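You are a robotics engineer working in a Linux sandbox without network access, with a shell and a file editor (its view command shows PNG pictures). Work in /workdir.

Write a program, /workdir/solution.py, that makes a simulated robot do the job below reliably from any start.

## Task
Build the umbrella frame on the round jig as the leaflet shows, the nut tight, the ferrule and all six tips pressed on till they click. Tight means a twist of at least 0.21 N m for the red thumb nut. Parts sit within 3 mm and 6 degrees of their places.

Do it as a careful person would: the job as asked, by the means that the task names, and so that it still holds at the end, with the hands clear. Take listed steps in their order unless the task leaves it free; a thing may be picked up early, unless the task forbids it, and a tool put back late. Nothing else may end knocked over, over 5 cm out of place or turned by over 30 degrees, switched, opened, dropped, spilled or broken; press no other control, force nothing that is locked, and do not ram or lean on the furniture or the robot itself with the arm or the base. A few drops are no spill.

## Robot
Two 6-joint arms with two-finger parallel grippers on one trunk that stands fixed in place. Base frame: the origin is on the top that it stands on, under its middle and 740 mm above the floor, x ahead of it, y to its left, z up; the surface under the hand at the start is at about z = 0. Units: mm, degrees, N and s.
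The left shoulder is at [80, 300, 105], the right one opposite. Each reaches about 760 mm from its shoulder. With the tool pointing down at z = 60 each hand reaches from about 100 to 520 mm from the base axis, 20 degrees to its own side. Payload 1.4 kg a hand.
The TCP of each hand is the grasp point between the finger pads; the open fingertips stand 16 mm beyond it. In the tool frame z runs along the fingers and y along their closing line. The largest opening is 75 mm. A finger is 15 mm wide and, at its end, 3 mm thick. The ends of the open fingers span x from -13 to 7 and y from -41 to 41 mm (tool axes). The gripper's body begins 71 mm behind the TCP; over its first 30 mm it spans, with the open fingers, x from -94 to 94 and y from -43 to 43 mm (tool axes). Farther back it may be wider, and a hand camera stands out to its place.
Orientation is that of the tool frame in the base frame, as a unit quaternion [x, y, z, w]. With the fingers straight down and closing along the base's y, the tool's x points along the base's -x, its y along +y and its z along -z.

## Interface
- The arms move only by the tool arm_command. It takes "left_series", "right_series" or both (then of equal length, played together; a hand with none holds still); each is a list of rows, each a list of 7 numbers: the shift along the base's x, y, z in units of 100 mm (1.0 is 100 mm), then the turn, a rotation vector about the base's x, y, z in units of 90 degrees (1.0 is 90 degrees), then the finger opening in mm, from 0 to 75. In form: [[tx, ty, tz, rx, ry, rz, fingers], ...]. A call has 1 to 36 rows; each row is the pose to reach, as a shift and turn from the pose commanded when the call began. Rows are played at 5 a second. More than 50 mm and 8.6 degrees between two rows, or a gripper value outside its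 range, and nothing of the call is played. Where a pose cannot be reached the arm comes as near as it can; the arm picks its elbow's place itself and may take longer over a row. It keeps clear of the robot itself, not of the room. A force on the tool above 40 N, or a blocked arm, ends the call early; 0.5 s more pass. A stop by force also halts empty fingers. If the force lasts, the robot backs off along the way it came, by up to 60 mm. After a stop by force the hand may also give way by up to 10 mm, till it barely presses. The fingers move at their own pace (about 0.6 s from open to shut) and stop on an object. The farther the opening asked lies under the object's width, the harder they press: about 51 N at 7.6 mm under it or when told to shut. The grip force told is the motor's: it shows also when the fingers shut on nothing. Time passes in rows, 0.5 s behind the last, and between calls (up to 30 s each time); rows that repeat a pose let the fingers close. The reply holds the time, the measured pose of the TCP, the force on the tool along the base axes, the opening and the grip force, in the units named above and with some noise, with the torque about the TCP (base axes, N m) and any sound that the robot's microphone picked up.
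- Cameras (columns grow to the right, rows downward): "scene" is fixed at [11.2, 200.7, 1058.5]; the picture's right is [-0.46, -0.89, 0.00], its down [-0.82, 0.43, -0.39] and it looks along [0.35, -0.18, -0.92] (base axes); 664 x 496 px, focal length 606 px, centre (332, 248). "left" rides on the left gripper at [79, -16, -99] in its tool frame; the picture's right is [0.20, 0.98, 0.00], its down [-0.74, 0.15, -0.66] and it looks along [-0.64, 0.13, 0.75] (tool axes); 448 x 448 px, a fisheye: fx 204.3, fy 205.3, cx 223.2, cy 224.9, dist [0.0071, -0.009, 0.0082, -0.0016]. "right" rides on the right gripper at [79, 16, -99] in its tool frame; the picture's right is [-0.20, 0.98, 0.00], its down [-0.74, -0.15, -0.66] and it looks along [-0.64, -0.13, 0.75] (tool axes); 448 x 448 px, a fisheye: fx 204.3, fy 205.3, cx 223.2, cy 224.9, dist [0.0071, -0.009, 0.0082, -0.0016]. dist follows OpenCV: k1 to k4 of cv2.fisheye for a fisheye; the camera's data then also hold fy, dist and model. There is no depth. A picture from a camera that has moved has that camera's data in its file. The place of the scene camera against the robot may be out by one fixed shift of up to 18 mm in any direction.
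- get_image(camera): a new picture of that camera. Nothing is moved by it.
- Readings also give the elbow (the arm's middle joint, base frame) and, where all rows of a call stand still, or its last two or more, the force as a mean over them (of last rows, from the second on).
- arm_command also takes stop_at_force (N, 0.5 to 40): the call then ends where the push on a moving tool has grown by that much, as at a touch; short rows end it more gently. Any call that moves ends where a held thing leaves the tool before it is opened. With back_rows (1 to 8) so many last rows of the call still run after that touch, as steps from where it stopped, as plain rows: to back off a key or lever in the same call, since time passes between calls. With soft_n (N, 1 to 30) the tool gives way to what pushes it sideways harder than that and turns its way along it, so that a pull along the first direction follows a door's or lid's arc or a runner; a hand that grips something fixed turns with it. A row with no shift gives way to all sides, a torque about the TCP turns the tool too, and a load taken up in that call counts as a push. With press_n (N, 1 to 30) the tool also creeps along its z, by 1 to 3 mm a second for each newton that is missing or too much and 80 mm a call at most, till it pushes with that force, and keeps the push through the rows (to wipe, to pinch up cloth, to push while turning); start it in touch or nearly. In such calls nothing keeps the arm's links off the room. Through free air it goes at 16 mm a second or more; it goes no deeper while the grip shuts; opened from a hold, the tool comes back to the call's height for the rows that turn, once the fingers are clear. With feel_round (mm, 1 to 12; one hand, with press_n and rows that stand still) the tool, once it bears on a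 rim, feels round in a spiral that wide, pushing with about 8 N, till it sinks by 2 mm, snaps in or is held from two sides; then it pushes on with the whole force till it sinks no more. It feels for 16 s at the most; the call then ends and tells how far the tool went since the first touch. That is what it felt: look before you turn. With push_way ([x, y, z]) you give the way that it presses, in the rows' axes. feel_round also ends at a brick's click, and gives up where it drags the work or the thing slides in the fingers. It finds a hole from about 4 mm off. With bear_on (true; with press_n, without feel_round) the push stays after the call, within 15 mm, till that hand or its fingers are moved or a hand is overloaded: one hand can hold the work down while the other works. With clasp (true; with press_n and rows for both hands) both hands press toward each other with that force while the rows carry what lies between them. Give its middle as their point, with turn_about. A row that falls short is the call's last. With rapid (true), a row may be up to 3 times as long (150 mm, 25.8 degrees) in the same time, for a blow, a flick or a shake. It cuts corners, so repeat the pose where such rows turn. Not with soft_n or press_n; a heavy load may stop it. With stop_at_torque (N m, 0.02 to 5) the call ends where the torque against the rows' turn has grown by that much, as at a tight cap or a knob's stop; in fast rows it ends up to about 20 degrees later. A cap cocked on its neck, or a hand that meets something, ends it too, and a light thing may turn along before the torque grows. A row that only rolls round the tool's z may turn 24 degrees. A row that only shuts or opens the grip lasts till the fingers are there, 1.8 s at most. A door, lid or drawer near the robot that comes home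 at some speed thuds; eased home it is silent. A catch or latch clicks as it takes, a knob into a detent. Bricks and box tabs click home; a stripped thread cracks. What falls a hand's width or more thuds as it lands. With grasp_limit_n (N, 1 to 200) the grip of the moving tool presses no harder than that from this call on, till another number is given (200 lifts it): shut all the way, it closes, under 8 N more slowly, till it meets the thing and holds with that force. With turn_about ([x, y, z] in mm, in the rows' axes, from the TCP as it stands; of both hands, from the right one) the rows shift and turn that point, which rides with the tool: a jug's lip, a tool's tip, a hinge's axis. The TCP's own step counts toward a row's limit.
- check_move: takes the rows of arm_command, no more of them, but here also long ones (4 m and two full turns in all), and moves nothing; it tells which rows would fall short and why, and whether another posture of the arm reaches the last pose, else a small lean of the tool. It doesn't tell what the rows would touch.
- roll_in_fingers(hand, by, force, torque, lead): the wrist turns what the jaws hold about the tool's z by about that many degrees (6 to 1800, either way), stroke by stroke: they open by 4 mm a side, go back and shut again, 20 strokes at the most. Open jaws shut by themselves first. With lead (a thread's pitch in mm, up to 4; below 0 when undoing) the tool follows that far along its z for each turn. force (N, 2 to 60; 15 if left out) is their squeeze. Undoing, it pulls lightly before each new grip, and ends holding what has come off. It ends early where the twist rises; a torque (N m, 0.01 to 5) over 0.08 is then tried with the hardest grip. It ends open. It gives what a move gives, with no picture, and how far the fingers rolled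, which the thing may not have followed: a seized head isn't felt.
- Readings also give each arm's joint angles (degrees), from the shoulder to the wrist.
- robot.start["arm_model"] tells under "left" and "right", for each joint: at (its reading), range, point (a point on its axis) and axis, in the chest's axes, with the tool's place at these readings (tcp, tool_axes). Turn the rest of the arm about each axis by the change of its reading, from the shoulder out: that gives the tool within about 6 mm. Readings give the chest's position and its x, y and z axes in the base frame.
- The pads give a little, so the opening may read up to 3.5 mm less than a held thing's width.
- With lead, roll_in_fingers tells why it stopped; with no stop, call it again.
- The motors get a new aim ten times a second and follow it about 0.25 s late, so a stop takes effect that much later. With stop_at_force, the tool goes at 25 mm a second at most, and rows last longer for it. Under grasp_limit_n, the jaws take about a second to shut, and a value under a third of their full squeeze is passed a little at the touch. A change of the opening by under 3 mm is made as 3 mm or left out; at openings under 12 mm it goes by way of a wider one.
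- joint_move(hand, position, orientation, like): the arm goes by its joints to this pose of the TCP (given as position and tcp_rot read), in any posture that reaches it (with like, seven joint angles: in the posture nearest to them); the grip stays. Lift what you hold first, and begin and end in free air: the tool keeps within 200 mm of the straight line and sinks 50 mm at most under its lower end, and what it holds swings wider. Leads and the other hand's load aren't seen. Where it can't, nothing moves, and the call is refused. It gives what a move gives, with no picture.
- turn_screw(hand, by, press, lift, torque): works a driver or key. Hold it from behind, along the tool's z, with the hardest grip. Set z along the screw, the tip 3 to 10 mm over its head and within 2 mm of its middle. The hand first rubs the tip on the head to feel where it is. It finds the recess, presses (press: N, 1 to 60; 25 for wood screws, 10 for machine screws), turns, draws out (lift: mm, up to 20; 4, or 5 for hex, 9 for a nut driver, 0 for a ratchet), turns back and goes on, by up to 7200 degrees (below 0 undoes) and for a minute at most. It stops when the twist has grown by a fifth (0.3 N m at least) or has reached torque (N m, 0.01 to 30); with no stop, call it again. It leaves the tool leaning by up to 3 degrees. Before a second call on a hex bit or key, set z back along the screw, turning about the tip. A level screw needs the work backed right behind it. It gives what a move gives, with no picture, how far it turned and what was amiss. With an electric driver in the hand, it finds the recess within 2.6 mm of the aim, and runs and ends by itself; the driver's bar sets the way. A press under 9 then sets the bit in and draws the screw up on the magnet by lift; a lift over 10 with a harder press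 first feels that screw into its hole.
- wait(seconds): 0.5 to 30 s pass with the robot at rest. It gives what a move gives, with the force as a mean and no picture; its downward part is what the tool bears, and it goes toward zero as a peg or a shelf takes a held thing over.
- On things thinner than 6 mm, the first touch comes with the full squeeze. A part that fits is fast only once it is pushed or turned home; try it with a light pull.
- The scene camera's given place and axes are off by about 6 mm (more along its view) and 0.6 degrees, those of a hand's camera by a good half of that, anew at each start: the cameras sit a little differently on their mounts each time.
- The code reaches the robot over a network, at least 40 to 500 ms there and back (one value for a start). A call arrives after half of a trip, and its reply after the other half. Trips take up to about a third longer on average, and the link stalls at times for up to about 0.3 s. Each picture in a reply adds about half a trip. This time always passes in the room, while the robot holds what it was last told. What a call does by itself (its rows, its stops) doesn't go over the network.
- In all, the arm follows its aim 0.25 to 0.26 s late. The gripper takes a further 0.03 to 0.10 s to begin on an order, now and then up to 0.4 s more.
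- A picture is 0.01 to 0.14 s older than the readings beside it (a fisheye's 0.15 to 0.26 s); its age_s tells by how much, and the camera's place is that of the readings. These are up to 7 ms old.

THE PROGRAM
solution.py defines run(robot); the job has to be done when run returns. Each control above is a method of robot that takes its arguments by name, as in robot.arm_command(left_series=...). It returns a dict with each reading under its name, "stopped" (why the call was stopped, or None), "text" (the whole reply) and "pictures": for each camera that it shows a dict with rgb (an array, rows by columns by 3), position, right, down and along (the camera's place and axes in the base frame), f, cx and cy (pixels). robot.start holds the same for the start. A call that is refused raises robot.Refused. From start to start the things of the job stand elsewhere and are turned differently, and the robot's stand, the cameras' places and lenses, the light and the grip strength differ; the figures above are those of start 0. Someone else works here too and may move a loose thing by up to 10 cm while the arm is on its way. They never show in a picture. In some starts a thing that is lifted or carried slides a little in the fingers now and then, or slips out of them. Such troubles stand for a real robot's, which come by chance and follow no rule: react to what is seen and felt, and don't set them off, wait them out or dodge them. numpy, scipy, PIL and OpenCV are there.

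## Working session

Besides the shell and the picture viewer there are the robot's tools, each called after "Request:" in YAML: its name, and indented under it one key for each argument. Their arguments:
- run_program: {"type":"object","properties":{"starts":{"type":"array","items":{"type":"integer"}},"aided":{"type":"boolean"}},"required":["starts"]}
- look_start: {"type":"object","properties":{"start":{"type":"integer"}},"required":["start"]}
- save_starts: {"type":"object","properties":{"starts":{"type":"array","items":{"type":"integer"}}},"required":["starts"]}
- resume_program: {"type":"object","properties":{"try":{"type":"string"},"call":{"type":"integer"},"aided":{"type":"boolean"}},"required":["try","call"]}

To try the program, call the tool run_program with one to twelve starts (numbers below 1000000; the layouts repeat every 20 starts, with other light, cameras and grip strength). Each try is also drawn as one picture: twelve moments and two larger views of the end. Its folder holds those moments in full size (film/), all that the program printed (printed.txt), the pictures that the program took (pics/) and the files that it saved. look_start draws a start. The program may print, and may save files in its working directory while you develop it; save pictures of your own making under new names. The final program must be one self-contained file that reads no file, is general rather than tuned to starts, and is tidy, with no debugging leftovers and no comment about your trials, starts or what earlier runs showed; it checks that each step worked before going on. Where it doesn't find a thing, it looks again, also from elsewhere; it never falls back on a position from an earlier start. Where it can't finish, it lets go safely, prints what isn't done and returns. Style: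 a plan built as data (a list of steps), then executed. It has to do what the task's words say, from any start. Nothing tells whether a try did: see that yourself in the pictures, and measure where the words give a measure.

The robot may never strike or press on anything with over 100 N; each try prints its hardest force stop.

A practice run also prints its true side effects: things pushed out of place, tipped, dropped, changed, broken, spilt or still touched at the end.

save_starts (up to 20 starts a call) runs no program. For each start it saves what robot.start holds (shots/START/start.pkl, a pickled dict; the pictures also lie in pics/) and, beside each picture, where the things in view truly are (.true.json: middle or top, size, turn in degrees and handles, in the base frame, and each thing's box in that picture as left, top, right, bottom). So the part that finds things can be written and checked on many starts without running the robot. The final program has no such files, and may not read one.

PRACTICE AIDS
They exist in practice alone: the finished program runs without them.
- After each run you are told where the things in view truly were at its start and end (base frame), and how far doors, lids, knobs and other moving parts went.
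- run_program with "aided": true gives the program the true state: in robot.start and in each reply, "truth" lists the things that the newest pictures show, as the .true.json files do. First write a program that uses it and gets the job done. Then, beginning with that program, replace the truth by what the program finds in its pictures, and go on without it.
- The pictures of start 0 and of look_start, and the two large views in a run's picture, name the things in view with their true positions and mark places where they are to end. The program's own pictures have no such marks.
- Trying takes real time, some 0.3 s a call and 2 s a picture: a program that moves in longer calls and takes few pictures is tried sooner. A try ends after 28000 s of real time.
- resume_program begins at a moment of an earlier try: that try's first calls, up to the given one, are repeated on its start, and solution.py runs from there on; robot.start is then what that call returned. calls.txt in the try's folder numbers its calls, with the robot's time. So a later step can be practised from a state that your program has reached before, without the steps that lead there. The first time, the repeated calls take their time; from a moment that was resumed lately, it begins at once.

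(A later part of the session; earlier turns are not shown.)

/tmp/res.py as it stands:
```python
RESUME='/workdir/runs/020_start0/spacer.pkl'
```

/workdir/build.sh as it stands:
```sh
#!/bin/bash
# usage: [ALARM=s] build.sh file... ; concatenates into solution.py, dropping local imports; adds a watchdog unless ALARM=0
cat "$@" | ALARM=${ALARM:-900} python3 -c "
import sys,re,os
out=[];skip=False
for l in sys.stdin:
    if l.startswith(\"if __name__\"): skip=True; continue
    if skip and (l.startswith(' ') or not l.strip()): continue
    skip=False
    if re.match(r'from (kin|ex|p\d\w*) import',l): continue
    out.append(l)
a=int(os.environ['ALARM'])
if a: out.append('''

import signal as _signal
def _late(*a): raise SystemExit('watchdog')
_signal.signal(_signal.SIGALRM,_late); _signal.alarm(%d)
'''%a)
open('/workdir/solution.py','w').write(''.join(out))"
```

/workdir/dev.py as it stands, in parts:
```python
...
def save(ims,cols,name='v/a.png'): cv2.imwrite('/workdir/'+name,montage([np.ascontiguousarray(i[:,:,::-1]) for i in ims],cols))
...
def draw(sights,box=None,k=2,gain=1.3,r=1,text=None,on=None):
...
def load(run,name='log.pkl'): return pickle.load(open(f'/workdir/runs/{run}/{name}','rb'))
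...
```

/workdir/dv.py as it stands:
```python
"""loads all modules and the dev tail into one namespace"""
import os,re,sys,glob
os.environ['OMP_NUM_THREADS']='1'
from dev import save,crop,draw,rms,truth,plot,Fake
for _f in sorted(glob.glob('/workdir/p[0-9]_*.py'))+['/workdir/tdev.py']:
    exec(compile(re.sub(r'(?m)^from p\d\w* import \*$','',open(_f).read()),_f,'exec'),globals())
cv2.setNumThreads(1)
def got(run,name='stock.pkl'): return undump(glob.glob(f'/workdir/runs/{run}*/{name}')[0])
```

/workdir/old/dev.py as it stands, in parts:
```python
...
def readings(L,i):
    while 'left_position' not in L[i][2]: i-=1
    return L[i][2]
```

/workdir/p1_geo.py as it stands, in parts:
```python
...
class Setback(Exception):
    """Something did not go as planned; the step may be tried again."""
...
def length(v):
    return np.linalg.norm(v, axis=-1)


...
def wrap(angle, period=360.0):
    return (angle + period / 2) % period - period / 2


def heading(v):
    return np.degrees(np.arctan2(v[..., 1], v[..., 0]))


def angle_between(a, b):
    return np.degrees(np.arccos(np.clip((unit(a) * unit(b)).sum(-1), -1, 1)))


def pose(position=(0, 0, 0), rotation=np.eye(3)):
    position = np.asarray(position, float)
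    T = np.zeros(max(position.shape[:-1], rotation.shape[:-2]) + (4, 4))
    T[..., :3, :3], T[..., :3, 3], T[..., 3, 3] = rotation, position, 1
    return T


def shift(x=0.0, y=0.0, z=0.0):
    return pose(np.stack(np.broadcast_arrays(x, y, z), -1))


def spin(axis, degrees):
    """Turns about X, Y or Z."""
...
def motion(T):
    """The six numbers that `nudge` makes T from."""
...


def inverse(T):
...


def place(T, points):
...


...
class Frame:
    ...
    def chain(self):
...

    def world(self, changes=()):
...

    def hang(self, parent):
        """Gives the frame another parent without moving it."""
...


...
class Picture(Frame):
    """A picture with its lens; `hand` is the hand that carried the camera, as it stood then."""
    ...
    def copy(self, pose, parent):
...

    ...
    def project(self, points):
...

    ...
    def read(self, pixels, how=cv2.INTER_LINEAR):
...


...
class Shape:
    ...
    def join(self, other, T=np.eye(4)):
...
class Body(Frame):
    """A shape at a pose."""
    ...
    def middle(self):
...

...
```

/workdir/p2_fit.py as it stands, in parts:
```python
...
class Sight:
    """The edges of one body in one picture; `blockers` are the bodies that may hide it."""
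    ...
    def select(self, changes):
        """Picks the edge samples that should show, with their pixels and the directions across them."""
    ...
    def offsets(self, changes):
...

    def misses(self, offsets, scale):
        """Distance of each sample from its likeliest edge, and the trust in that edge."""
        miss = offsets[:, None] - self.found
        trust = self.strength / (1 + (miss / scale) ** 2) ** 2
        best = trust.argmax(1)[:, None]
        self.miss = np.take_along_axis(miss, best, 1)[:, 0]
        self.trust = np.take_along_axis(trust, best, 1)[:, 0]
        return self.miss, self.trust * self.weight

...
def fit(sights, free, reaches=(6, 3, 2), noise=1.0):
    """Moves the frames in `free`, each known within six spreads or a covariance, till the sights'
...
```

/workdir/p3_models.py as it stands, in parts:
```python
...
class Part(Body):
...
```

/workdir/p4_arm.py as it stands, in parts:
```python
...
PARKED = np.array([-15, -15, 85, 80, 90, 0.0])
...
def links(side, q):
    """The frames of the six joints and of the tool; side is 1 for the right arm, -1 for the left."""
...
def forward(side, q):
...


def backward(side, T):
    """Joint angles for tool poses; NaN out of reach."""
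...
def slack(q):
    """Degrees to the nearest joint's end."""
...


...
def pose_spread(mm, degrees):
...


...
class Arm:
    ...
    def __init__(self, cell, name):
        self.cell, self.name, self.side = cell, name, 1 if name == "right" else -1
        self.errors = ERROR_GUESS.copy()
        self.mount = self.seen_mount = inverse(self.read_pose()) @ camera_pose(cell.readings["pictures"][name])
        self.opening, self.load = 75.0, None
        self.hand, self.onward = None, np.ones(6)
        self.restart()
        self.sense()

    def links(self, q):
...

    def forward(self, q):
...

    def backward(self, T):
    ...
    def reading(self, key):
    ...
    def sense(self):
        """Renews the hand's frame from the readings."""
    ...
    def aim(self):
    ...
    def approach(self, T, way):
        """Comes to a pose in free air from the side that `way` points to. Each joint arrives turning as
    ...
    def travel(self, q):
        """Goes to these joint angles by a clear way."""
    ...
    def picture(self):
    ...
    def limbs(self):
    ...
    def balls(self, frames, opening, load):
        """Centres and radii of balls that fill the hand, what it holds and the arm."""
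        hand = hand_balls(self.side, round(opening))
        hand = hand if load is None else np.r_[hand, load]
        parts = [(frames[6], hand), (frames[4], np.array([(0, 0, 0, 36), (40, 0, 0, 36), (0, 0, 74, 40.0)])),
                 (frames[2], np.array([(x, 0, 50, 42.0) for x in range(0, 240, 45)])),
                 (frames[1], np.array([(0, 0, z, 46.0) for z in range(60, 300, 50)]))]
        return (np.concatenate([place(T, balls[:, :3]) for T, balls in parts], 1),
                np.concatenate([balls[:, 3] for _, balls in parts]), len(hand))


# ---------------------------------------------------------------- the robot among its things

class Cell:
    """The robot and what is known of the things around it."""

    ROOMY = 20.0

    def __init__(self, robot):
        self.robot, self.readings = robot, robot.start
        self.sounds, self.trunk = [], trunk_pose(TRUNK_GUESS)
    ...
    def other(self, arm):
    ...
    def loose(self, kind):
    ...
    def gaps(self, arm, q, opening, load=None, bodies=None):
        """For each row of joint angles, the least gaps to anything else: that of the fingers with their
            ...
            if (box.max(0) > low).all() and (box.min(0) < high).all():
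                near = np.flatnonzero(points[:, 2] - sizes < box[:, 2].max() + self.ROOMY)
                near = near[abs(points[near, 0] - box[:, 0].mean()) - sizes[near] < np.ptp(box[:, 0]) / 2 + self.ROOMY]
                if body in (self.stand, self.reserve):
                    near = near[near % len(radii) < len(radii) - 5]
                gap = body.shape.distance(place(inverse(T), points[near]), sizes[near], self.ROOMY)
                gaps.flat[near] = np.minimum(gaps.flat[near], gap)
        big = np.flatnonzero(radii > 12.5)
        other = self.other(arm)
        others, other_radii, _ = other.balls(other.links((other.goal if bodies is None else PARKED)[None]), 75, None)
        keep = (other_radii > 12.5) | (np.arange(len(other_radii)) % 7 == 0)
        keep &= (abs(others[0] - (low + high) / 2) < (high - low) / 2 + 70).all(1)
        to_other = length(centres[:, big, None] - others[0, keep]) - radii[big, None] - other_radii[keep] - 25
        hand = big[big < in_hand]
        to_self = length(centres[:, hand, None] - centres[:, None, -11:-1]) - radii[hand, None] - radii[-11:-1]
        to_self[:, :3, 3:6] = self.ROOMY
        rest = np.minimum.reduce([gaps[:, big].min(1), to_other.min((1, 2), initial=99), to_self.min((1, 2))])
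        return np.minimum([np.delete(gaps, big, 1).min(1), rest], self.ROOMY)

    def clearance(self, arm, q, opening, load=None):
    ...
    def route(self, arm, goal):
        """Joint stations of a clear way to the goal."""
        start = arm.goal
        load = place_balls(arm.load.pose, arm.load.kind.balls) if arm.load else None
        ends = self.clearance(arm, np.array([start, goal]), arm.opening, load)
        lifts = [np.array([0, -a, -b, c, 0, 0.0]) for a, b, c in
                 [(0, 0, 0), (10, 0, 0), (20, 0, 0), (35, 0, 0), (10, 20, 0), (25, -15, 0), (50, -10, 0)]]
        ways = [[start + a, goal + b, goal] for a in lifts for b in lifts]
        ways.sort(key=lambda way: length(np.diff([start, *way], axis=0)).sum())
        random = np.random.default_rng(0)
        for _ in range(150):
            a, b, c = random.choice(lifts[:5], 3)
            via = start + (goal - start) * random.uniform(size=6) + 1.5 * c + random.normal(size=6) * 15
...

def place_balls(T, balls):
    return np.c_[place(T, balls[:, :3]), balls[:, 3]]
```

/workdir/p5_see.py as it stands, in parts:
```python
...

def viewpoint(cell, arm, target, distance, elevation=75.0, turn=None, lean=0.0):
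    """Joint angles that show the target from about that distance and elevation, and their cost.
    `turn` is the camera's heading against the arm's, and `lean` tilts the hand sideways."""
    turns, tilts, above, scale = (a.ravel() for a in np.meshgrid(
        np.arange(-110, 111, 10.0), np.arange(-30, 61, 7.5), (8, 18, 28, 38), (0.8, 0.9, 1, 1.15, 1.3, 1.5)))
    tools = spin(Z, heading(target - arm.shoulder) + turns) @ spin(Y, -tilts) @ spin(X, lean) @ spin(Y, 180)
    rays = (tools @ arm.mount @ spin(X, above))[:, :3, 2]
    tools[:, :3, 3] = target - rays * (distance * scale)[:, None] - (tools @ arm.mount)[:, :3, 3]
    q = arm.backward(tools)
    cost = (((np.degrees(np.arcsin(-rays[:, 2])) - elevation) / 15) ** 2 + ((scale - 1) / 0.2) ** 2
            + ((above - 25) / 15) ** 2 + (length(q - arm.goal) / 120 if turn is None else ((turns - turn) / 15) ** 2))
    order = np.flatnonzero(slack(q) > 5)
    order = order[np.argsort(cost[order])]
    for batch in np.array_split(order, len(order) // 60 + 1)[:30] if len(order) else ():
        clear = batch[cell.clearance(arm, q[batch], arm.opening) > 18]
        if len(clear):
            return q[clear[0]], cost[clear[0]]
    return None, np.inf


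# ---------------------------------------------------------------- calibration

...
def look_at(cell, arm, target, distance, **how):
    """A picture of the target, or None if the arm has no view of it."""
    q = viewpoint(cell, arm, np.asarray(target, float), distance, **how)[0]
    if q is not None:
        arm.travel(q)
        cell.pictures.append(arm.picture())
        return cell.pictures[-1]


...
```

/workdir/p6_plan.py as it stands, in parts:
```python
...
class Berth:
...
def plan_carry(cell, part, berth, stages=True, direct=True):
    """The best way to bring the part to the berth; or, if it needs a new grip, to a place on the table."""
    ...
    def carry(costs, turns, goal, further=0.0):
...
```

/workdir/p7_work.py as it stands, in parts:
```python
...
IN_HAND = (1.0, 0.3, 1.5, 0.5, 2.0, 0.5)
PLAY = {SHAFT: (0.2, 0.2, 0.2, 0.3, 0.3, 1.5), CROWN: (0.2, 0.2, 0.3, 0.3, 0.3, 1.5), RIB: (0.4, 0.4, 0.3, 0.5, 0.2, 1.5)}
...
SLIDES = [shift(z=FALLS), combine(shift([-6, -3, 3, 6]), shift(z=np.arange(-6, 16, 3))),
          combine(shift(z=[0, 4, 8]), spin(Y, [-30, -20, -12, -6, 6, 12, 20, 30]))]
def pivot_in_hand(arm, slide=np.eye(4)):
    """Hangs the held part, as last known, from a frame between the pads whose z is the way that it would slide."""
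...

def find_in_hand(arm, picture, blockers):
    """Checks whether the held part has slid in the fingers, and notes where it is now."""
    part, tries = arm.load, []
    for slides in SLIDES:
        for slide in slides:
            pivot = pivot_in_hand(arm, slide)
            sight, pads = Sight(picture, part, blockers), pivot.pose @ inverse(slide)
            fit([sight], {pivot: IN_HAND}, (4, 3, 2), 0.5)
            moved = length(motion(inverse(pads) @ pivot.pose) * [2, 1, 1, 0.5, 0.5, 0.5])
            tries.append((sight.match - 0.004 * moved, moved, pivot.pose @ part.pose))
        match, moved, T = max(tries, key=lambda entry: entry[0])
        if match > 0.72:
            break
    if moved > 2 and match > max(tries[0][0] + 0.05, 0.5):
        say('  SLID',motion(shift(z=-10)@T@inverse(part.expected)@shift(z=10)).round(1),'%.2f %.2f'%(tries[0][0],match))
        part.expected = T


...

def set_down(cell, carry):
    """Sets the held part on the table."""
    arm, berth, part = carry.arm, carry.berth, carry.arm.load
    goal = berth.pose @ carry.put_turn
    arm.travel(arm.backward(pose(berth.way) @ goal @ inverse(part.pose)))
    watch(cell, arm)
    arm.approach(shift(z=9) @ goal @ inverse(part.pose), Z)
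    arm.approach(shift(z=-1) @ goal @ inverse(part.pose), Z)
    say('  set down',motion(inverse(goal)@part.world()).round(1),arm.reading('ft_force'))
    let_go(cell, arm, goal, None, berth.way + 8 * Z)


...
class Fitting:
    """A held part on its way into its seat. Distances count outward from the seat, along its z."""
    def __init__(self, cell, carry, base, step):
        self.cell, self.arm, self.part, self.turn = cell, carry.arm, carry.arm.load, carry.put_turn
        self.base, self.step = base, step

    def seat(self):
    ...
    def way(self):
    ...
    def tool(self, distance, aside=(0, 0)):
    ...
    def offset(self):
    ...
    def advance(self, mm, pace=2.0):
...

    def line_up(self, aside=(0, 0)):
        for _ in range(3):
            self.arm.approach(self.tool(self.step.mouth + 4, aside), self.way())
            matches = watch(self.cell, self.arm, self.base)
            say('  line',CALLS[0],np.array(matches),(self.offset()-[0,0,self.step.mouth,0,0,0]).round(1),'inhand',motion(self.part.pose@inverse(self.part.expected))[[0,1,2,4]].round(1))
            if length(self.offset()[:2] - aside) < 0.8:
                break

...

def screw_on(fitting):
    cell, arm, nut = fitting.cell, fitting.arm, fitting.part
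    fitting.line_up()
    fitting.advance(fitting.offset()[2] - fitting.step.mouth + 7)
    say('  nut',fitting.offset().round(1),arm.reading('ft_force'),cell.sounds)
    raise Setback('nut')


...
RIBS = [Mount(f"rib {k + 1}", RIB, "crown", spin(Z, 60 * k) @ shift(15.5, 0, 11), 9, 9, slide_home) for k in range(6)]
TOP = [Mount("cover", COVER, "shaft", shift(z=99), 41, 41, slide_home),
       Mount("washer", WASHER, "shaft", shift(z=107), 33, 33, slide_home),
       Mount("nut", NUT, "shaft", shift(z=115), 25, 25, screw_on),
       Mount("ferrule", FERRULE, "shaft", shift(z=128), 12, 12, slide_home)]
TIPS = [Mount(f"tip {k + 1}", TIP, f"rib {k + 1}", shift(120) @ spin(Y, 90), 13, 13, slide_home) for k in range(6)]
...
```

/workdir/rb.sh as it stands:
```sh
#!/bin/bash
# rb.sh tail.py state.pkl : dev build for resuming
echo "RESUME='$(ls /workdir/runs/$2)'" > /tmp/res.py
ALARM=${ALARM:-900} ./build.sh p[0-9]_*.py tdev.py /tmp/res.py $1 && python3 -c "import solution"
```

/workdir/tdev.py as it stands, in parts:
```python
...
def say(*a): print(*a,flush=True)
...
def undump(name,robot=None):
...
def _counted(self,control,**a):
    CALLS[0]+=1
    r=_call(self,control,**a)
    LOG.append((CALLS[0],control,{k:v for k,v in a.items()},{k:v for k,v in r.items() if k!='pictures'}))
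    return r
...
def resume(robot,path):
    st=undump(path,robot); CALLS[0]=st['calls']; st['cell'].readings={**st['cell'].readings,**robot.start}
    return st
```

View /workdir/runs/022_start0/film.png

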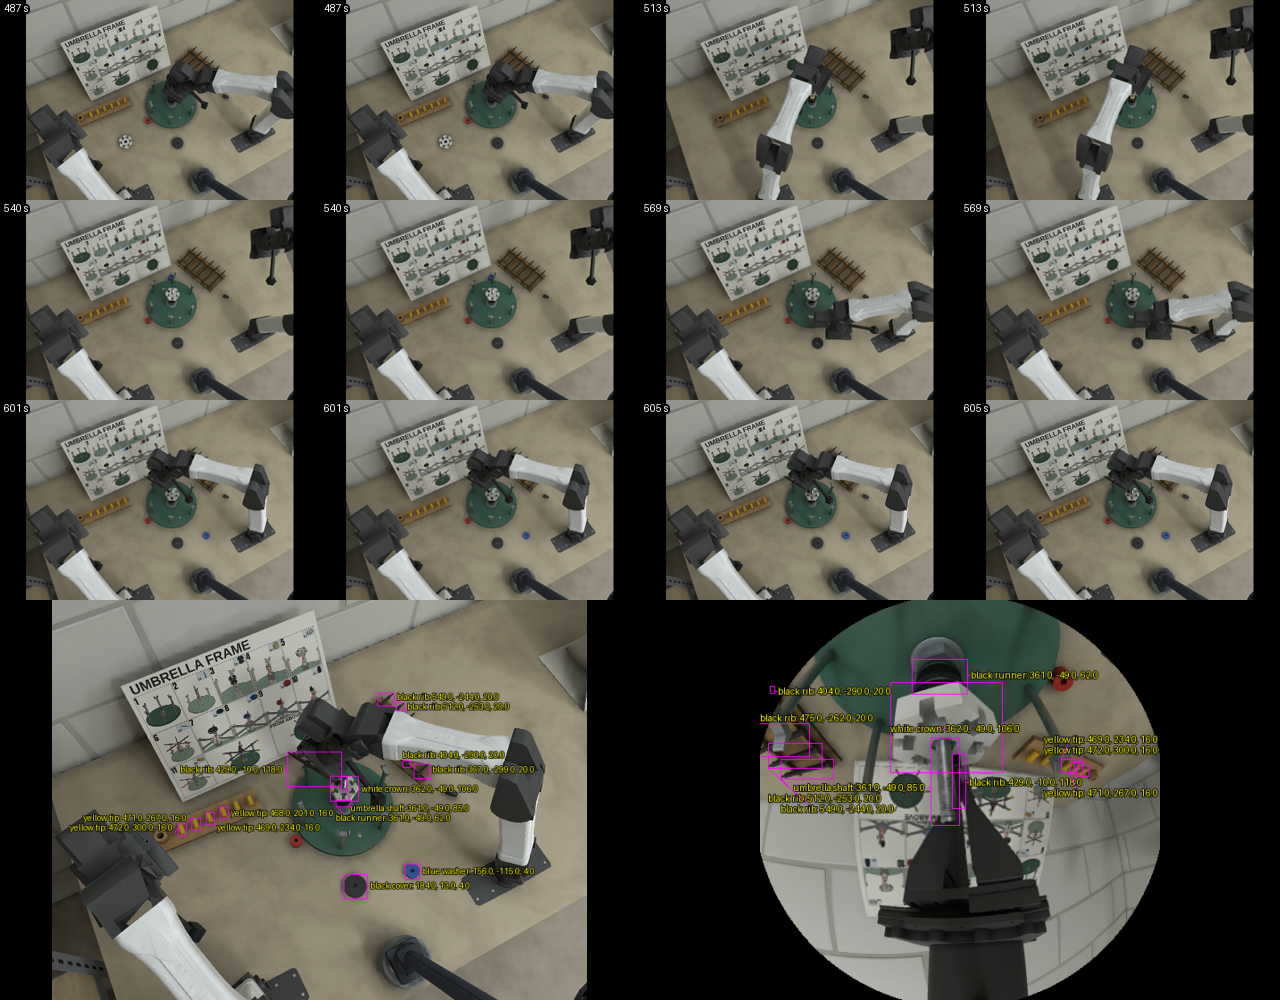

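```bash
cd /workdir; python3 - <<'E'
import re
def sub(f,a,b,n=1):
    s=open(f).read(); assert s.count(a)>=1,(f,a); open(f,'w').write(s.replace(a,b) if n==0 else s.replace(a,b,n))
sub('p2_fit.py','''    def misses(self, offsets, scale):''','''    def information(self):
        """How sharply the edges that should show pin the body down, along its own axes."""
        self.select({})
        slopes = np.array([self.offsets({self.body: pose(0.1 * axis)}) for axis in (X, Y, Z)]) / 0.1
        return slopes @ slopes.T

    def misses(self, offsets, scale):''')
sub('p4_arm.py','''        other = self.other(arm)
        others, other_radii, _ = other.balls(other.links((other.goal if bodies is None else PARKED)[None]), 75, None)
        keep = (other_radii > 12.5) | (np.arange(len(other_radii)) % 7 == 0)
        keep &= (abs(others[0] - (low + high) / 2) < (high - low) / 2 + 70).all(1)
        to_other = length(centres[:, big, None] - others[0, keep]) - radii[big, None] - other_radii[keep] - 25
''','''        others = self.other(arm).room() if bodies is None else self.other(arm).room([PARKED])
        others = others[(abs(others[:, :3] - (low + high) / 2) < (high - low) / 2 + 70).all(1)]
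        own = coarse(radii)
        to_other = length(centres[:, own, None] - others[:, :3]) - radii[own, None] - others[:, 3] - 25
''')
sub('p4_arm.py','''                np.concatenate([balls[:, 3] for _, balls in parts]), len(hand))
''','''                np.concatenate([balls[:, 3] for _, balls in parts]), len(hand))

    def load_balls(self):
        return place_balls(self.load.pose, self.load.kind.balls) if self.load else None

    def room(self, postures=None):
        """Balls that fill the room that the arm takes up now and in the postures that it claims."""
        q = np.array(postures or [self.goal, *self.claims])
        centres, radii, _ = self.balls(self.links(q), self.opening, None if postures else self.load_balls())
        keep = coarse(radii)
        return np.c_[centres[:, keep].reshape(-1, 3), np.tile(radii[keep], len(q))]
''')
sub('p4_arm.py','''        load = place_balls(arm.load.pose, arm.load.kind.balls) if arm.load else None
''','''        load = arm.load_balls()
''')
sub('p4_arm.py','''def place_balls(T, balls):''','''def coarse(radii):
    return np.flatnonzero((radii > 12.5) | (np.arange(len(radii)) % 7 == 0))


def place_balls(T, balls):''')
sub('p4_arm.py','''        self.hand, self.onward = None, np.ones(6)
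''','''        self.hand, self.onward, self.claims = None, np.ones(6), []
        self.lens = Picture(cell.readings["pictures"][name], np.eye(4))
''')
s=open('p5_see.py').read()
a=s.index('def viewpoint('); b=s.index('# ---------------------------------------------------------------- calibration')
s=s[:a]+'''def viewpoints(arm, target, distance, elevation=75.0, turn=None, lean=0.0):
    """Joint angles that show the target from about that distance and elevation, the best first.
    `turn` is the camera's heading against the arm's, and `lean` tilts the hand sideways."""
    turns, tilts, above, scale = (a.ravel() for a in np.meshgrid(
        np.arange(-110, 111, 10.0), np.arange(-30, 61, 7.5), (8, 18, 28, 38), (0.8, 0.9, 1, 1.15, 1.3, 1.5)))
    tools = spin(Z, heading(target - arm.shoulder) + turns) @ spin(Y, -tilts) @ spin(X, lean) @ spin(Y, 180)
    rays = (tools @ arm.mount @ spin(X, above))[:, :3, 2]
    tools[:, :3, 3] = target - rays * (distance * scale)[:, None] - (tools @ arm.mount)[:, :3, 3]
    q = arm.backward(tools)
    cost = (((np.degrees(np.arcsin(-rays[:, 2])) - elevation) / 15) ** 2 + ((scale - 1) / 0.2) ** 2
            + ((above - 25) / 15) ** 2 + (length(q - arm.goal) / 120 if turn is None else ((turns - turn) / 15) ** 2))
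    order = np.flatnonzero(slack(q) > 5)
    return q[order[np.argsort(cost[order])]]


def clear_ones(cell, arm, postures):
    for batch in np.array_split(postures, len(postures) // 60 + 1)[:30] if len(postures) else ():
        yield from batch[cell.clearance(arm, batch, arm.opening) > 18]


'''+s[b:]
s=s.replace('''    q = viewpoint(cell, arm, np.asarray(target, float), distance, **how)[0]
''','''    q = next(clear_ones(cell, arm, viewpoints(arm, np.asarray(target, float), distance, **how)), None)
''')
open('p5_see.py','w').write(s)
E
grep -n "viewpoint(" *.py; cat q1.py
```

```text
solution.py:1130:def viewpoint(cell, arm, target, distance, elevation=75.0, turn=None, lean=0.0):
solution.py:1223:    q = viewpoint(cell, arm, np.asarray(target, float), distance, **how)[0]
from dv import *
st=got(sys.argv[1]); cell,jig,parts=st['cell'],st['jig'],st['parts']
J=jig.pose
seats=[(SHAFT,shift(z=15.2),Z*45),(RUNNER,shift(z=46.2),Z*130),(SPACER,shift(z=78.2),Z*98),(CROWN,shift(z=98.2),Z*78)]+[(RIB,spin(Z,60*k)@shift(15.5,0,109),Z*30) for k in range(6)]+[(COVER,shift(z=114.2),Z*60),(WASHER,shift(z=122.2),Z*52),(NUT,shift(z=154),Z*20),(FERRULE,shift(z=143),Z*30)]+[(TIP,spin(Z,60*k)@shift(135.5,0,109)@spin(Y,90),spin(Z,60*k)[:3,0]*30) for k in range(6)]
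for kind,seat,way in seats:
    t=time.time(); b=Berth(kind,J@seat,kind.turns,J[:3,:3]@way)
    cs=[(plan_carry(cell,p,b,False),p) for p in parts if p.kind is kind]
    c,p=min(cs,key=lambda e:e[0].cost); c=plan_carry(cell,p,b)
    if c.berth is not b: print('  stage',c.arm.name,'%.1f'%c.cost,c.berth.pose[:3,3].round(),heading(Part(kind,c.berth.pose).axis()).round()); p.pose=c.berth.pose; c=plan_carry(cell,p,b,False)
    if np.isfinite(c.cost):
        A=p.pose@c.take_turn@c.hold; B=b.pose@c.put_turn@c.hold
        print(kind.name,'%.1f'%c.cost,c.arm.name,'n ok',sum(np.isfinite(x.cost) for x,_ in cs),c.arm.backward(A).round(),c.arm.backward(B).round(),'tilt %.0f %.0f'%(angle_between(A[:3,2],-Z),angle_between(B[:3,2],-Z)),c.hold[:3,3].round(),'%.1fs'%(time.time()-t))
    else: print(kind.name,'none','%.1fs'%(time.time()-t))
    p.pose=b.pose; parts.remove(p)
```

```bash
cd /workdir; python3 - <<'E'
s=open('p7_work.py').read()
a=s.index('def find_in_hand('); b=s.index('def set_down(')
s=s[:a]+'''def sights_of(cell, pictures, bodies, load):
    return [Sight(picture, body, [*picture.robot, *cell.bodies, load]) for body in bodies for picture in pictures]


def joint_match(sights):
    return np.average([sight.match for sight in sights], weights=[len(sight.points) + 1 for sight in sights])


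def find_in_hand(cell, arm, pictures):
    """Checks whether the held part has slid in the fingers, and notes where it is now."""
    part, tries = arm.load, []
    for slides in SLIDES:
        for slide in slides:
            pivot = pivot_in_hand(arm, slide)
            sights, pads = sights_of(cell, pictures, [part], part), pivot.pose @ inverse(slide)
            fit(sights, {pivot: IN_HAND}, (4, 3, 2), 0.5)
            moved = length(motion(inverse(pads) @ pivot.pose) * [2, 1, 1, 0.5, 0.5, 0.5])
            tries.append((joint_match(sights) - 0.004 * moved, moved, pivot.pose @ part.pose))
        match, moved, T = max(tries, key=lambda entry: entry[0])
        if match > 0.72:
            break
    if moved > 2 and match > max(tries[0][0] + 0.05, 0.5):
        say('  SLID',motion(shift(z=-10)@T@inverse(part.expected)@shift(z=10)).round(1),'%.2f %.2f'%(tries[0][0],match))
        part.expected = T


def watch(cell, arm, base=None, witness=None):
    """Measures the held part and the work that it goes on, by the hand's own camera and by the witness's."""
    part, work = arm.load, base.chain() if base else []
    pictures = [eye.picture() for eye in (arm, witness) if eye]
    free = {picture.parent: pose_spread(3, 0.7) for picture in pictures[1:]}
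    if work:
        for body in work[:-1]:
            body.pose = body.expected
        free[cell.jig] = pose_spread(2, 0.4)
        fit(sights_of(cell, pictures, work, part), free, (7, 4, 2))
    find_in_hand(cell, arm, pictures)
    free.update({pivot_in_hand(arm): IN_HAND, **{body: PLAY[body.kind] for body in work[:-1]}})
    sights = sights_of(cell, pictures, [part, *work], part)
    fit(sights, free, (4, 3, 2, 1.5), 0.5)
    part.hang(arm.hand)
    for p in pictures: p.scene=[(b.shape,b.world()) for b in [part,*work]+[b for b in cell.bodies if b not in work]]; p.n=1+len(work)
    if joint_match(sights[:len(pictures)]) < 0.45:
        raise Setback(f"the {part.kind.name} does not show in the hand")
    return [sight.match for sight in sights]


'''+s[b:]
a=s.index('    def line_up('); b=s.index('def screw_on(')
s=s[:a]+'''    def watch(self):
        matches = watch(self.cell, self.arm, self.base, self.witness)
        say('  watch',CALLS[0],' '.join('%d'%(m*100) for m in matches),(self.offset()-[0,0,self.step.mouth,0,0,0]).round(1),'inhand',motion(self.part.pose@inverse(self.part.expected))[[0,1,2,4]].round(1),true_note(self))

    def post_witness(self):
        """Brings the other hand's camera to where it best adds to what the hand's own camera will show."""
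        cell, arm, step = self.cell, self.arm, self.step
        other = cell.other(arm)
        arm.claims = [arm.backward(self.tool(distance)) for distance in (step.mouth, 0)]
        hand = Body(arm.hand.shape, self.tool(step.mouth + 4))
        part = Part(self.part.kind, hand.pose @ self.part.pose)

        def information(eye, tool):
            blockers = [hand, Body(eye.hand.shape, tool), *cell.bodies, *(arm.limbs() if eye is other else ())]
            return Sight(eye.lens.copy(tool @ eye.mount, None), part, blockers).information()

        known = information(arm, hand.pose) + np.eye(3)
        postures = viewpoints(other, place(self.seat(), step.mouth * Z), 170, 45)[:1200:4]
        doubts = [(np.trace(np.linalg.inv(known + information(other, other.forward(q)))) * (1 + k / 150), k, q)
                  for k, q in enumerate(itertools.islice(clear_ones(cell, other, postures), 90))]
        arm.claims = []
        if doubts:
            say('  witness',len(doubts),'%.2f -> %.2f'%(np.trace(np.linalg.inv(known))**.5,min(doubts)[0]**.5),min(doubts)[1],min(doubts)[2].round())
            other.travel(min(doubts)[2])
            self.witness = other

    def line_up(self, aside=(0, 0)):
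        for _ in range(3):
            self.arm.approach(self.tool(self.step.mouth + 4, aside), self.way())
            self.watch()
            if length(self.offset()[:2] - aside) < 0.8:
                break

    def come_near(self):
        arm, step = self.arm, self.step
        arm.travel(arm.backward(self.tool(step.clear + 22)))
        self.post_witness()
        arm.approach(self.tool(step.clear + 14), self.way())
        say('  first tilt %.0f'%angle_between(arm.aim()[:3,2],-Z),arm.goal.round())
        self.watch()
        if step.clear > step.mouth:
            arm.approach(self.tool(step.clear + 5), self.way())
            self.advance(step.clear - step.mouth - 8, 6)

    def enter(self):
        for aside in [(0, 0)] * 2 + [(1, 0), (-1, 0), (0, 1), (0, -1)]:
            self.line_up(aside)
            self.advance(self.offset()[2] - self.step.mouth + 8)
            say('  enter',(self.offset()-[0,0,self.step.mouth,0,0,0]).round(1),self.arm.reading('ft_force'),self.cell.sounds)
            self.watch()
            if self.offset()[2] < self.step.mouth - 4:
                return
        raise Setback(f"the {self.part.kind.name} does not go on")


def slide_home(fitting):
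    fitting.enter()
    for _ in range(3):
        fitting.advance(fitting.offset()[2] + 1.5, 4)
        say('  home',fitting.offset().round(1),fitting.arm.reading('ft_force'),fitting.cell.sounds)
        if fitting.offset()[2] < 1.5:
            return
    raise Setback(f"the {fitting.part.kind.name} does not slide home")


'''+s[b:]
s=s.replace("        self.base, self.step = base, step\n","        self.base, self.step, self.witness = base, step, None\n")
open('p7_work.py','w').write(s)
s=open('tdev.py').read()
s+='''    for a in st['cell'].arms: pass
TRUTH=[[]]
def true_note(f):
    T=TRUTH[0]; hub=[t for t in T if t['name'] in ('white crown','umbrella shaft')]
    c=[t for t in T if f.part.kind.name in t['name'] and t['centre'][2]>50]
    if not hub or not c: return ''
    h=np.mean([t['centre'][:2] for t in hub],0); m=inverse(f.cell.jig.pose)@np.r_[f.part.middle(),1]; a=heading(f.part.middle()-f.cell.jig.pose[:3,3])
    t=min(c,key=lambda t:abs(wrap(heading(np.array(t['centre'][:2])-h)-a))+abs(t['centre'][2]-m[2])); d=np.array(t['centre'][:2])-h
    return 'true-mine r %.1f z %.1f tilt %d'%(length(d)-length(m[:2]),t['centre'][2]-m[2],t['tilt'])
'''
s=s.replace("    for a in st['cell'].arms: pass\n","")
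s=s.replace("    LOG.append(","    if r.get('truth'): TRUTH[0]=r['truth']['things'] if isinstance(r['truth'],dict) else r['truth']\n    LOG.append(")
s=s.replace("    return st\n","""    for a in st['cell'].arms:
        if not hasattr(a,'lens'): a.claims=[]; a.lens=Picture(pickle.load(open('/workdir/shots/0/start.pkl','rb'))['pictures'][a.name],np.eye(4))
    return st
""")
open('tdev.py','w').write(s)
E
sed -n '/^2[34][0-9]/p' runs/022_start0/calls.txt | tail -8; head -3 runs/022_start0/calls.txt; ALARM=1500 ./rb.sh t7.py 022_start0/roomfortheribs.pkl
```

```text
242 553.5 s arm_command
243 559.9 s arm_command
244 560.5 s get_image
245 563.1 s arm_command
246 565.5 s arm_command
247 567.2 s arm_command
248 569.4 s arm_command
249 576.5 s arm_command
1 2.0 s arm_command
2 4.0 s arm_command
3 6.2 s arm_command
```

Request:
resume_program:
  try: "022_start0"
  call: 248
  aided: true

```text
start 0: the program ran to its end; ended at 620 s after 24 calls; force stops 0; side effects: rs rib2 is still touched; rs rib2 does not stay where it was left; picture: runs/023_start0/film.png
truly, at the start (base frame, mm): umbrella shaft middle [473.0, 346.0, 81.0], turned -92.0 degrees; black runner middle [571.0, 433.0, 16.0], turned -175.0 degrees; cream spacer middle [139.0, 198.0, 10.0], turned 159.0 degrees; white crown middle [288.0, 211.0, 8.0], turned -165.0 degrees; black rib middle [367.0, -299.0, 20.0], turned 109.0 degrees; black rib middle [404.0, -290.0, 20.0], turned 109.0 degrees; black rib middle [441.0, -280.0, 20.0], turned 109.0 degrees; black rib middle [475.0, -262.0, 20.0], turned 109.0 degrees; black rib middle [512.0, -253.0, 20.0], turned 109.0 degrees; black rib middle [549.0, -244.0, 20.0], turned 109.0 degrees; black cover middle [184.0,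 13.0, 4.0], turned -19.0 degrees; blue washer middle [481.0, -116.0, 4.0], turned -67.0 degrees; yellow tip middle [473.0, 301.0, 16.0], turned -92.0 degrees; yellow tip middle [471.0, 268.0, 16.0], turned -92.0 degrees; yellow tip middle [470.0, 235.0, 16.0], turned -92.0 degrees; yellow tip middle [469.0, 202.0, 16.0], turned -92.0 degrees
truly, at the end (base frame, mm): umbrella shaft middle [361.0, -49.0, 85.0], turned -150.0 degrees; black runner middle [361.0, -49.0, 62.0], turned 108.0 degrees; white crown middle [362.0, -49.0, 106.0], turned 150.0 degrees; black rib middle [367.0, -299.0, 20.0], turned -99.0 degrees; black rib middle [404.0, -290.0, 20.0], turned 114.0 degrees; black rib middle [430.0, -8.0, 119.0], turned 50.0 degrees; black rib middle [475.0, -262.0, 20.0], turned -99.0 degrees; black rib middle [512.0, -253.0, 20.0], turned 114.0 degrees; black rib middle [549.0, -244.0, 20.0], turned 111.0 degrees; black cover middle [184.0, 13.0, 4.0], turned -19.0 degrees; blue washer middle [174.0, -80.0, 4.0], turned -92.0 degrees; yellow tip middle [472.0, 300.0, 16.0], turned -92.0 degrees; yellow tip middle [471.0, 267.0, 16.0], turned -92.0 degrees; yellow tip middle [469.0, 234.0, 16.0], turned -92.0 degrees; yellow tip middle [468.0, 201.0, 16.0], turned -92.0 degrees; yellow tip middle [467.0, 168.0, 16.0], turned -92.0 degrees
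take rib right 250 match 0.87 [ 1.5 -0.3 -0.  -0.   0.1 -0.6]
  miss [-0.9  1.5  0.1 -0.1 -0.   0. ] width 4.8 F [-0.3, 0.3, 0.0]
  first tilt 24 [40. 25. 72. 61. 93.  9.]
  watch 257 66 95 89 92 [-0.5 -0.7 14.5 -0.4  1.   0.3] inhand [-0.2 -0.1 -0.3  0.8] true-mine r -1.8 z -0.0 tilt 91
  watch 259 62 92 87 91 [ 0.3 -0.2  2.  -0.1 -0.3 -0.3] inhand [-0.2 -0.1 -0.3  0.5] true-mine r -2.1 z 0.2 tilt 90
  enter [ 2.   0.7 -2.1  0.1 -1.4 -0.2] [1.4, 0.9, 4.3] []
  watch 261 74 75 77 90 [ 0.1  0.2 -2.6  0.1 -3.6 -0.7] inhand [ 0.4 -0.2 -0.1 -0.5] true-mine r -2.6 z -0.8 tilt 89
  watch 263 84 95 81 94 [ 1.3  1.8  6.2 -0.1  2.2  0.7] inhand [-0.3 -0.1 -0.4  0.5] true-mine r -1.4 z -0.2 tilt 93
  SLID [-1.6 -0.3  3.4 -0.1  0.3 -0.3] 0.50 0.69
  watch 265 71 93 77 92 [ 2.2 -1.1  0.5 -0.1 -0.4 -0. ] inhand [ 0.  -0.1 -0.1 -0.1] true-mine r -4.3 z 2.3 tilt 90
  watch 267 77 96 83 91 [ 0.2 -0.1  4.6  0.2  0.9  0.5] inhand [-0.3 -0.1 -0.3  0.7] true-mine r -4.9 z 2.8 tilt 91
  enter [ 3.6  0.4 -4.1  0.2  0.3  0.4] [2.1, 2.5, 4.8] []
  watch 269 83 76 63 94 [ 1.2  0.  -4.9  0.5 -2.1  0.1] inhand [ 0.4 -0.1  0.1 -0.4] true-mine r -5.6 z 2.3 tilt 90
  home [ 1.4  0.6  3.7  0.7 -2.9  0.2] [-1.5, -1.9, 4.1] []
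  home [ 1.6 -0.1  3.3  0.7 -3.5  0.2] [1.1, 0.7, 7.2] []
  home [ 2.   0.1  3.1  0.8 -4.1  0.2] [1.2, -0.9, 9.0] []
SETBACK the rib does not slide home
real 40
```

```bash
cd /workdir; cat > q6.py <<'E'
from dv import *
st=undump('/workdir/runs/022_start0/roomfortheribs.pkl'); cell,done=st['cell'],st['done']
for a in cell.arms: a.claims=[]; a.lens=Picture(pickle.load(open('/workdir/shots/0/start.pkl','rb'))['pictures'][a.name],np.eye(4))
for step in RIBS:
    berth=step.berth(done)
    part=min(cell.loose(step.kind),key=lambda part: plan_carry(cell,part,berth,stages=False).cost); carry=plan_carry(cell,part,berth)
    arm=carry.arm; other=cell.other(arm); other.goal=PARKED; other.sense()
    cell.bodies.remove(part); arm.load=part; part.pose=part.expected=inverse(carry.hold); arm.opening=0
    f=Fitting(cell,carry,done[step.base],step); arm.goal=arm.backward(f.tool(step.clear+22))
    arm.claims=[arm.backward(f.tool(d)) for d in (step.mouth,0)]
    print(step.name,arm.name,arm.goal.round(),carry.berth is berth)
    for dist in 170,220:
      for el in 30,45,60:
        P=viewpoints(other,place(f.seat(),step.mouth*Z),dist,el); t=time.time()
        g=cell.gaps(other,P[:1200:4],other.opening).min(0); print('  ',dist,el,len(P),np.sort(g)[::-1][[0,10,50,100]].round(),(g>18).sum(),'%.1fs'%(time.time()-t))
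    arm.claims=[]; arm.load=None; part.parent=done[step.base]; part.pose=step.seat; cell.bodies.append(part); arm.goal=PARKED
E
python3 q6.py
```

```text
rib 1 right [40. 25. 69. 63. 93.  9.] True
   170 30 1486 [  8. -15. -37. -51.] 0 0.3s
   170 45 1486 [ 13. -21. -38. -51.] 0 0.1s
   170 60 1486 [ 13. -12. -38. -52.] 0 0.1s
   220 30 1218 [ 20.  20.  20. -10.] 53 0.1s
   220 45 1218 [ 20.  20.  20. -11.] 53 0.1s
   220 60 1218 [ 20.  20.  17. -17.] 50 0.1s
rib 2 right [ 43.  29.  63.  72.  72. -44.] True
   170 30 1603 [-24. -35. -48. -62.] 0 0.1s
   170 45 1603 [-12. -36. -52. -63.] 0 0.1s
   170 60 1603 [-19. -36. -48. -63.] 0 0.1s
   220 30 1272 [ 20.  20. -13. -31.] 17 0.1s
   220 45 1272 [ 20.  20.  -8. -32.] 24 0.1s
   220 60 1272 [ 20.  20.  -3. -33.] 31 0.1s
rib 3 right [ 62.  22.  77.  82. 107. -89.] True
   170 30 1622 [ -9. -25. -40. -49.] 0 0.2s
   170 45 1622 [  1. -27. -44. -52.] 0 0.1s
   170 60 1622 [  3. -24. -41. -52.] 0 0.1s
   220 30 1276 [ 20.  -8. -35. -47.] 3 0.1s
   220 45 1276 [  7. -10. -32. -43.] 0 0.1s
   220 60 1276 [ 20.   0. -30. -44.] 5 0.1s
rib 4 right [41. 15. 81. 73. 92. 11.] True
   170 30 1538 [ -5. -25. -41. -54.] 0 0.1s
   170 45 1538 [ -5. -20. -37. -53.] 0 0.1s
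   170 60 1538 [  7. -18. -40. -57.] 0 0.1s
   220 30 1240 [ 20.  20.  13. -14.] 45 0.1s
   220 45 1240 [ 20.  20.  17. -14.] 48 0.1s
   220 60 1240 [ 20.  20.  15. -13.] 45 0.1s
rib 5 right [ 33.  17.  79.  76.  74. -56.] True
   170 30 1433 [ 20.   4. -23. -36.] 1 0.2s
   170 45 1433 [ 20.   6. -23. -36.] 6 0.1s
   170 60 1433 [ 20.   6. -19. -34.] 4 0.1s
   220 30 1190 [20. 20. 20. 13.] 92 0.1s
   220 45 1190 [20. 20. 20.  4.] 76 0.1s
   220 60 1190 [20. 20. 20. 12.] 86 0.1s
rib 6 right [ 38.  25.  71.  70. 123.  64.] True
   170 30 1420 [  9. -25. -39. -52.] 0 0.1s
   170 45 1420 [  7. -17. -36. -51.] 0 0.1s
   170 60 1420 [  7. -18. -37. -54.] 0 0.1s
   220 30 1182 [ 20.  20.  16. -18.] 48 0.1s
   220 45 1182 [ 20.  20.  13. -18.] 43 0.1s
   220 60 1182 [ 20.  20.  19. -17.] 51 0.1s
```

```bash
cd /workdir; cat > v2.py <<'E'
from dv import *
P={p.call:p for p in got(sys.argv[1],'pics.pkl')}; ims=[]; top=[]
for a in sys.argv[2:]:
    p=P[int(a)]; B=[Body(s,T) for s,T in getattr(p,'scene',[])]
    S=[Sight(p,b,[*p.robot,*B]) for b in B[:getattr(p,'n',0)]]
    c=p.project(place(B[0].pose,eval(os.environ.get('AT','(0,0,0)')))); h=float(os.environ.get('H',30)); g=float(os.environ.get('G',1.8)); k=float(os.environ.get('W',300))/2/h
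    top.append(draw(S,(c[0]-h,c[1]-h,c[0]+h,c[1]+h),k,g,text=a,r=0)); ims.append(draw(S,(c[0]-h,c[1]-h,c[0]+h,c[1]+h),k,g,text=a,r=1.3))
save(top+ims,len(ims))
E
rm -f v/a.png; python3 v2.py 023 257 261 263 269
```

```text
(no output)
```

View /workdir/v/a.png

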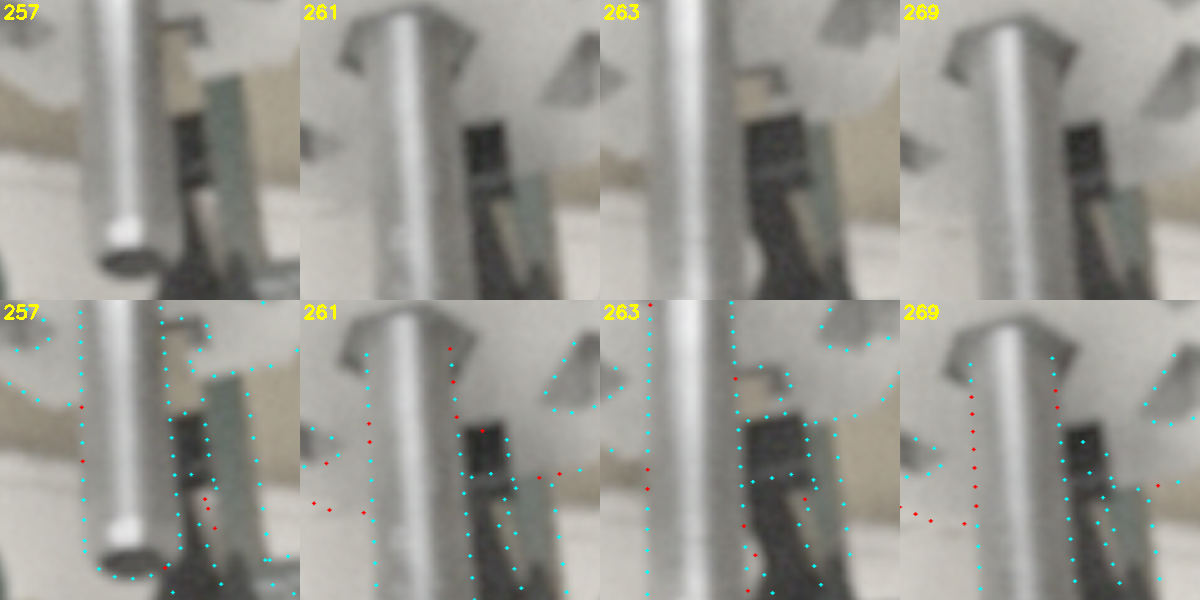

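```bash
cd /workdir; python3 - <<'E'
def sub(f,a,b,n=1):
    s=open(f).read(); assert s.count(a)>=1,(f,a); open(f,'w').write(s.replace(a,b) if n==0 else s.replace(a,b,n))
sub('p5_see.py','''def clear_ones(cell, arm, postures):
    for batch in np.array_split(postures, len(postures) // 60 + 1)[:30] if len(postures) else ():
        yield from batch[cell.clearance(arm, batch, arm.opening) > 18]
''','''def side_views(arm, target):
    """Joint angles of any kind that show the target from aside, the nearest views first."""
    turns, tilts, leans, around, off, far = np.random.default_rng(0).uniform(
        (-120, -20, -45, 0, 0, 130), (120, 80, 45, 360, 1, 330), (24000, 6)).T
    tools = spin(Z, heading(target - arm.shoulder) + turns) @ spin(Y, -tilts) @ spin(X, leans) @ spin(Y, 180)
    sight_lines = (arm.mount @ spin(Z, around) @ spin(X, 52 * np.sqrt(off)))[:, :3, 2:3]
    rays = (tools[:, :3, :3] @ sight_lines)[..., 0]
    tools[:, :3, 3] = target - rays * far[:, None] - (tools @ arm.mount)[:, :3, 3]
    q = arm.backward(tools)
    past_fingers = angle_between(sight_lines[..., 0], -arm.mount[:3, 3] * [1, 1, 0.3]) > 45
    order = np.flatnonzero((slack(q) > 5) & (abs(rays[:, 2] + 0.65) < 0.27) & past_fingers)
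    return q[order[np.argsort(far[order])]]


def clear_ones(cell, arm, postures, gap=18):
    for batch in np.array_split(postures, len(postures) // 60 + 1)[:50] if len(postures) else ():
        yield from batch[cell.clearance(arm, batch, arm.opening) > gap]
''')
sub('p7_work.py','''        postures = viewpoints(other, place(self.seat(), step.mouth * Z), 170, 45)[:1200:4]
        doubts = [(np.trace(np.linalg.inv(known + information(other, other.forward(q)))) * (1 + k / 150), k, q)
                  for k, q in enumerate(itertools.islice(clear_ones(cell, other, postures), 90))]
''','''        postures = clear_ones(cell, other, side_views(other, place(self.seat(), step.mouth * Z)), 12)
        doubts = [(np.trace(np.linalg.inv(known + information(other, other.forward(q)))), k, q)
                  for k, q in enumerate(itertools.islice(postures, 80))]
''')
sub('p7_work.py',"min(doubts)[1],min(doubts)[2].round())","min(doubts)[1],min(doubts)[2].round(),((other.forward(min(doubts)[2])@other.mount)[:3,3]-place(self.seat(),step.mouth*Z)).round())")
s=open('q6.py').read()
a=s.index('    for dist in'); b=s.index('    arm.claims=[]; arm.load=None')
s=s[:a]+'''    t=time.time(); tv=other.travel; other.travel=lambda q: cell.route(other,q); f.post_witness(); other.travel=tv; print('  %.1fs'%(time.time()-t),len(side_views(other,f.seat()[:3,3])))
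'''+s[b:]
s=s.replace("for step in RIBS:","for step in RIBS+TOP+TIPS:").replace("part.pose=step.seat;","part.pose=step.seat; done[step.name]=part;").replace("    arm=carry.arm;","""    if carry.berth is not berth: part.pose=carry.berth.pose; carry=plan_carry(cell,part,berth,stages=False); print('staged')
    arm=carry.arm;""").replace("arm.opening=0","arm.opening=0; other.opening=20")
open('q6.py','w').write(s)
E
python3 q6.py
```

```text
rib 1 right [40. 25. 69. 63. 93.  9.] True
  witness 80 0.83 -> 0.23 10 [  52.  -11.  130.   25.   92. -109.] [-19. 171.  89.]
  1.0s 1563
rib 2 right [ 43.  29.  63.  72.  72. -44.] True
  witness 80 0.73 -> 0.21 1 [  64.  -16.  130.   41.   99. -101.] [-65. 164.  96.]
  1.0s 1630
rib 3 right [ 62.  22.  77.  82. 107. -89.] True
  witness 80 0.57 -> 0.19 12 [ 25.  23.  77.  64.  52. -15.] [-36. 194.  86.]
  0.9s 1647
rib 4 right [41. 15. 81. 73. 92. 11.] True
  witness 80 0.33 -> 0.17 12 [25. 26. 71. 60. 52. -4.] [-19. 179. 100.]
  0.8s 1588
rib 5 right [ 33.  17.  79.  76.  74. -56.] True
  witness 80 0.33 -> 0.17 25 [ 77.   6.  97.  40. 103. -39.] [-158.  101.   89.]
  0.8s 1510
rib 6 right [ 38.  25.  71.  70. 123.  64.] True
  witness 80 0.69 -> 0.29 11 [17. 47. 39. 80. 54. 49.] [ 33. 117. 170.]
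  0.8s 1498
cover right [39.  3. 91. 51. 86. -5.] True
  witness 80 0.55 -> 0.18 2 [ 59.  -5. 108.  54.  83. -93.] [-42. 152.  72.]
  0.7s 1517
washer right [39.  9. 82. 60. 87. -5.] True
  witness 80 0.65 -> 0.21 11 [  55.  -15.  113.   52.   80. -111.] [-31. 156. 108.]
  0.6s 1456
nut left [  67.   33.   60.   81.  124. -100.] True
  witness 80 0.69 -> 0.20 20 [ 15.  31.  48.  74.  34. -82.] [ 141. -136.   83.]
  0.8s 1532
ferrule right [ 38. -14. 118.  21.  83.  -4.] True
  witness 80 0.74 -> 0.17 0 [26. 32. 66. 56. 56. 35.] [-21.  90.  94.]
  0.5s 1223
tip 1 left [21. 37. 65. 51. 76. 56.] True
  witness 80 0.85 -> 0.20 7 [ 28.  25.  75.  23.  73. -24.] [ -23. -131.   78.]
  0.6s 1126
tip 2 left [ 44. -23. 169. -34. 132. 105.] True
  witness 80 0.84 -> 0.17 6 [ 46.  49.  34.  62.  61. -64.] [ 94. -72.  73.]
  0.5s 1370
staged
tip 3 right [ 61.  -6. 119.  37.  90.  91.] True
  witness 80 0.83 -> 0.24 44 [ 36.  -7. 110.  39.  76. -25.] [ 32. 153.  73.]
  0.7s 1898
tip 4 left [ 79.  16.  94.  39.  93. -73.] True
  witness 80 0.85 -> 0.19 28 [ 27.  17.  82.  81.  56. -69.] [113. -92.  74.]
  0.7s 1558
tip 5 left [ 71.  52.  47.  39. 118. -39.] True
  witness 80 0.89 -> 0.20 5 [ 3.  5. 97. 52. 94. 89.] [ 70.  31. 137.]
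  1.0s 1802
staged
tip 6 right [15. 39. 56. 67. 88. 47.] True
  witness 80 0.83 -> 0.24 0 [32. 41. 53. 30. 77.  4.] [-42. 134.  68.]
  0.5s 693
```

```bash
cd /workdir; ALARM=1500 ./rb.sh t7.py 022_start0/roomfortheribs.pkl
```

```text
(no output)
```

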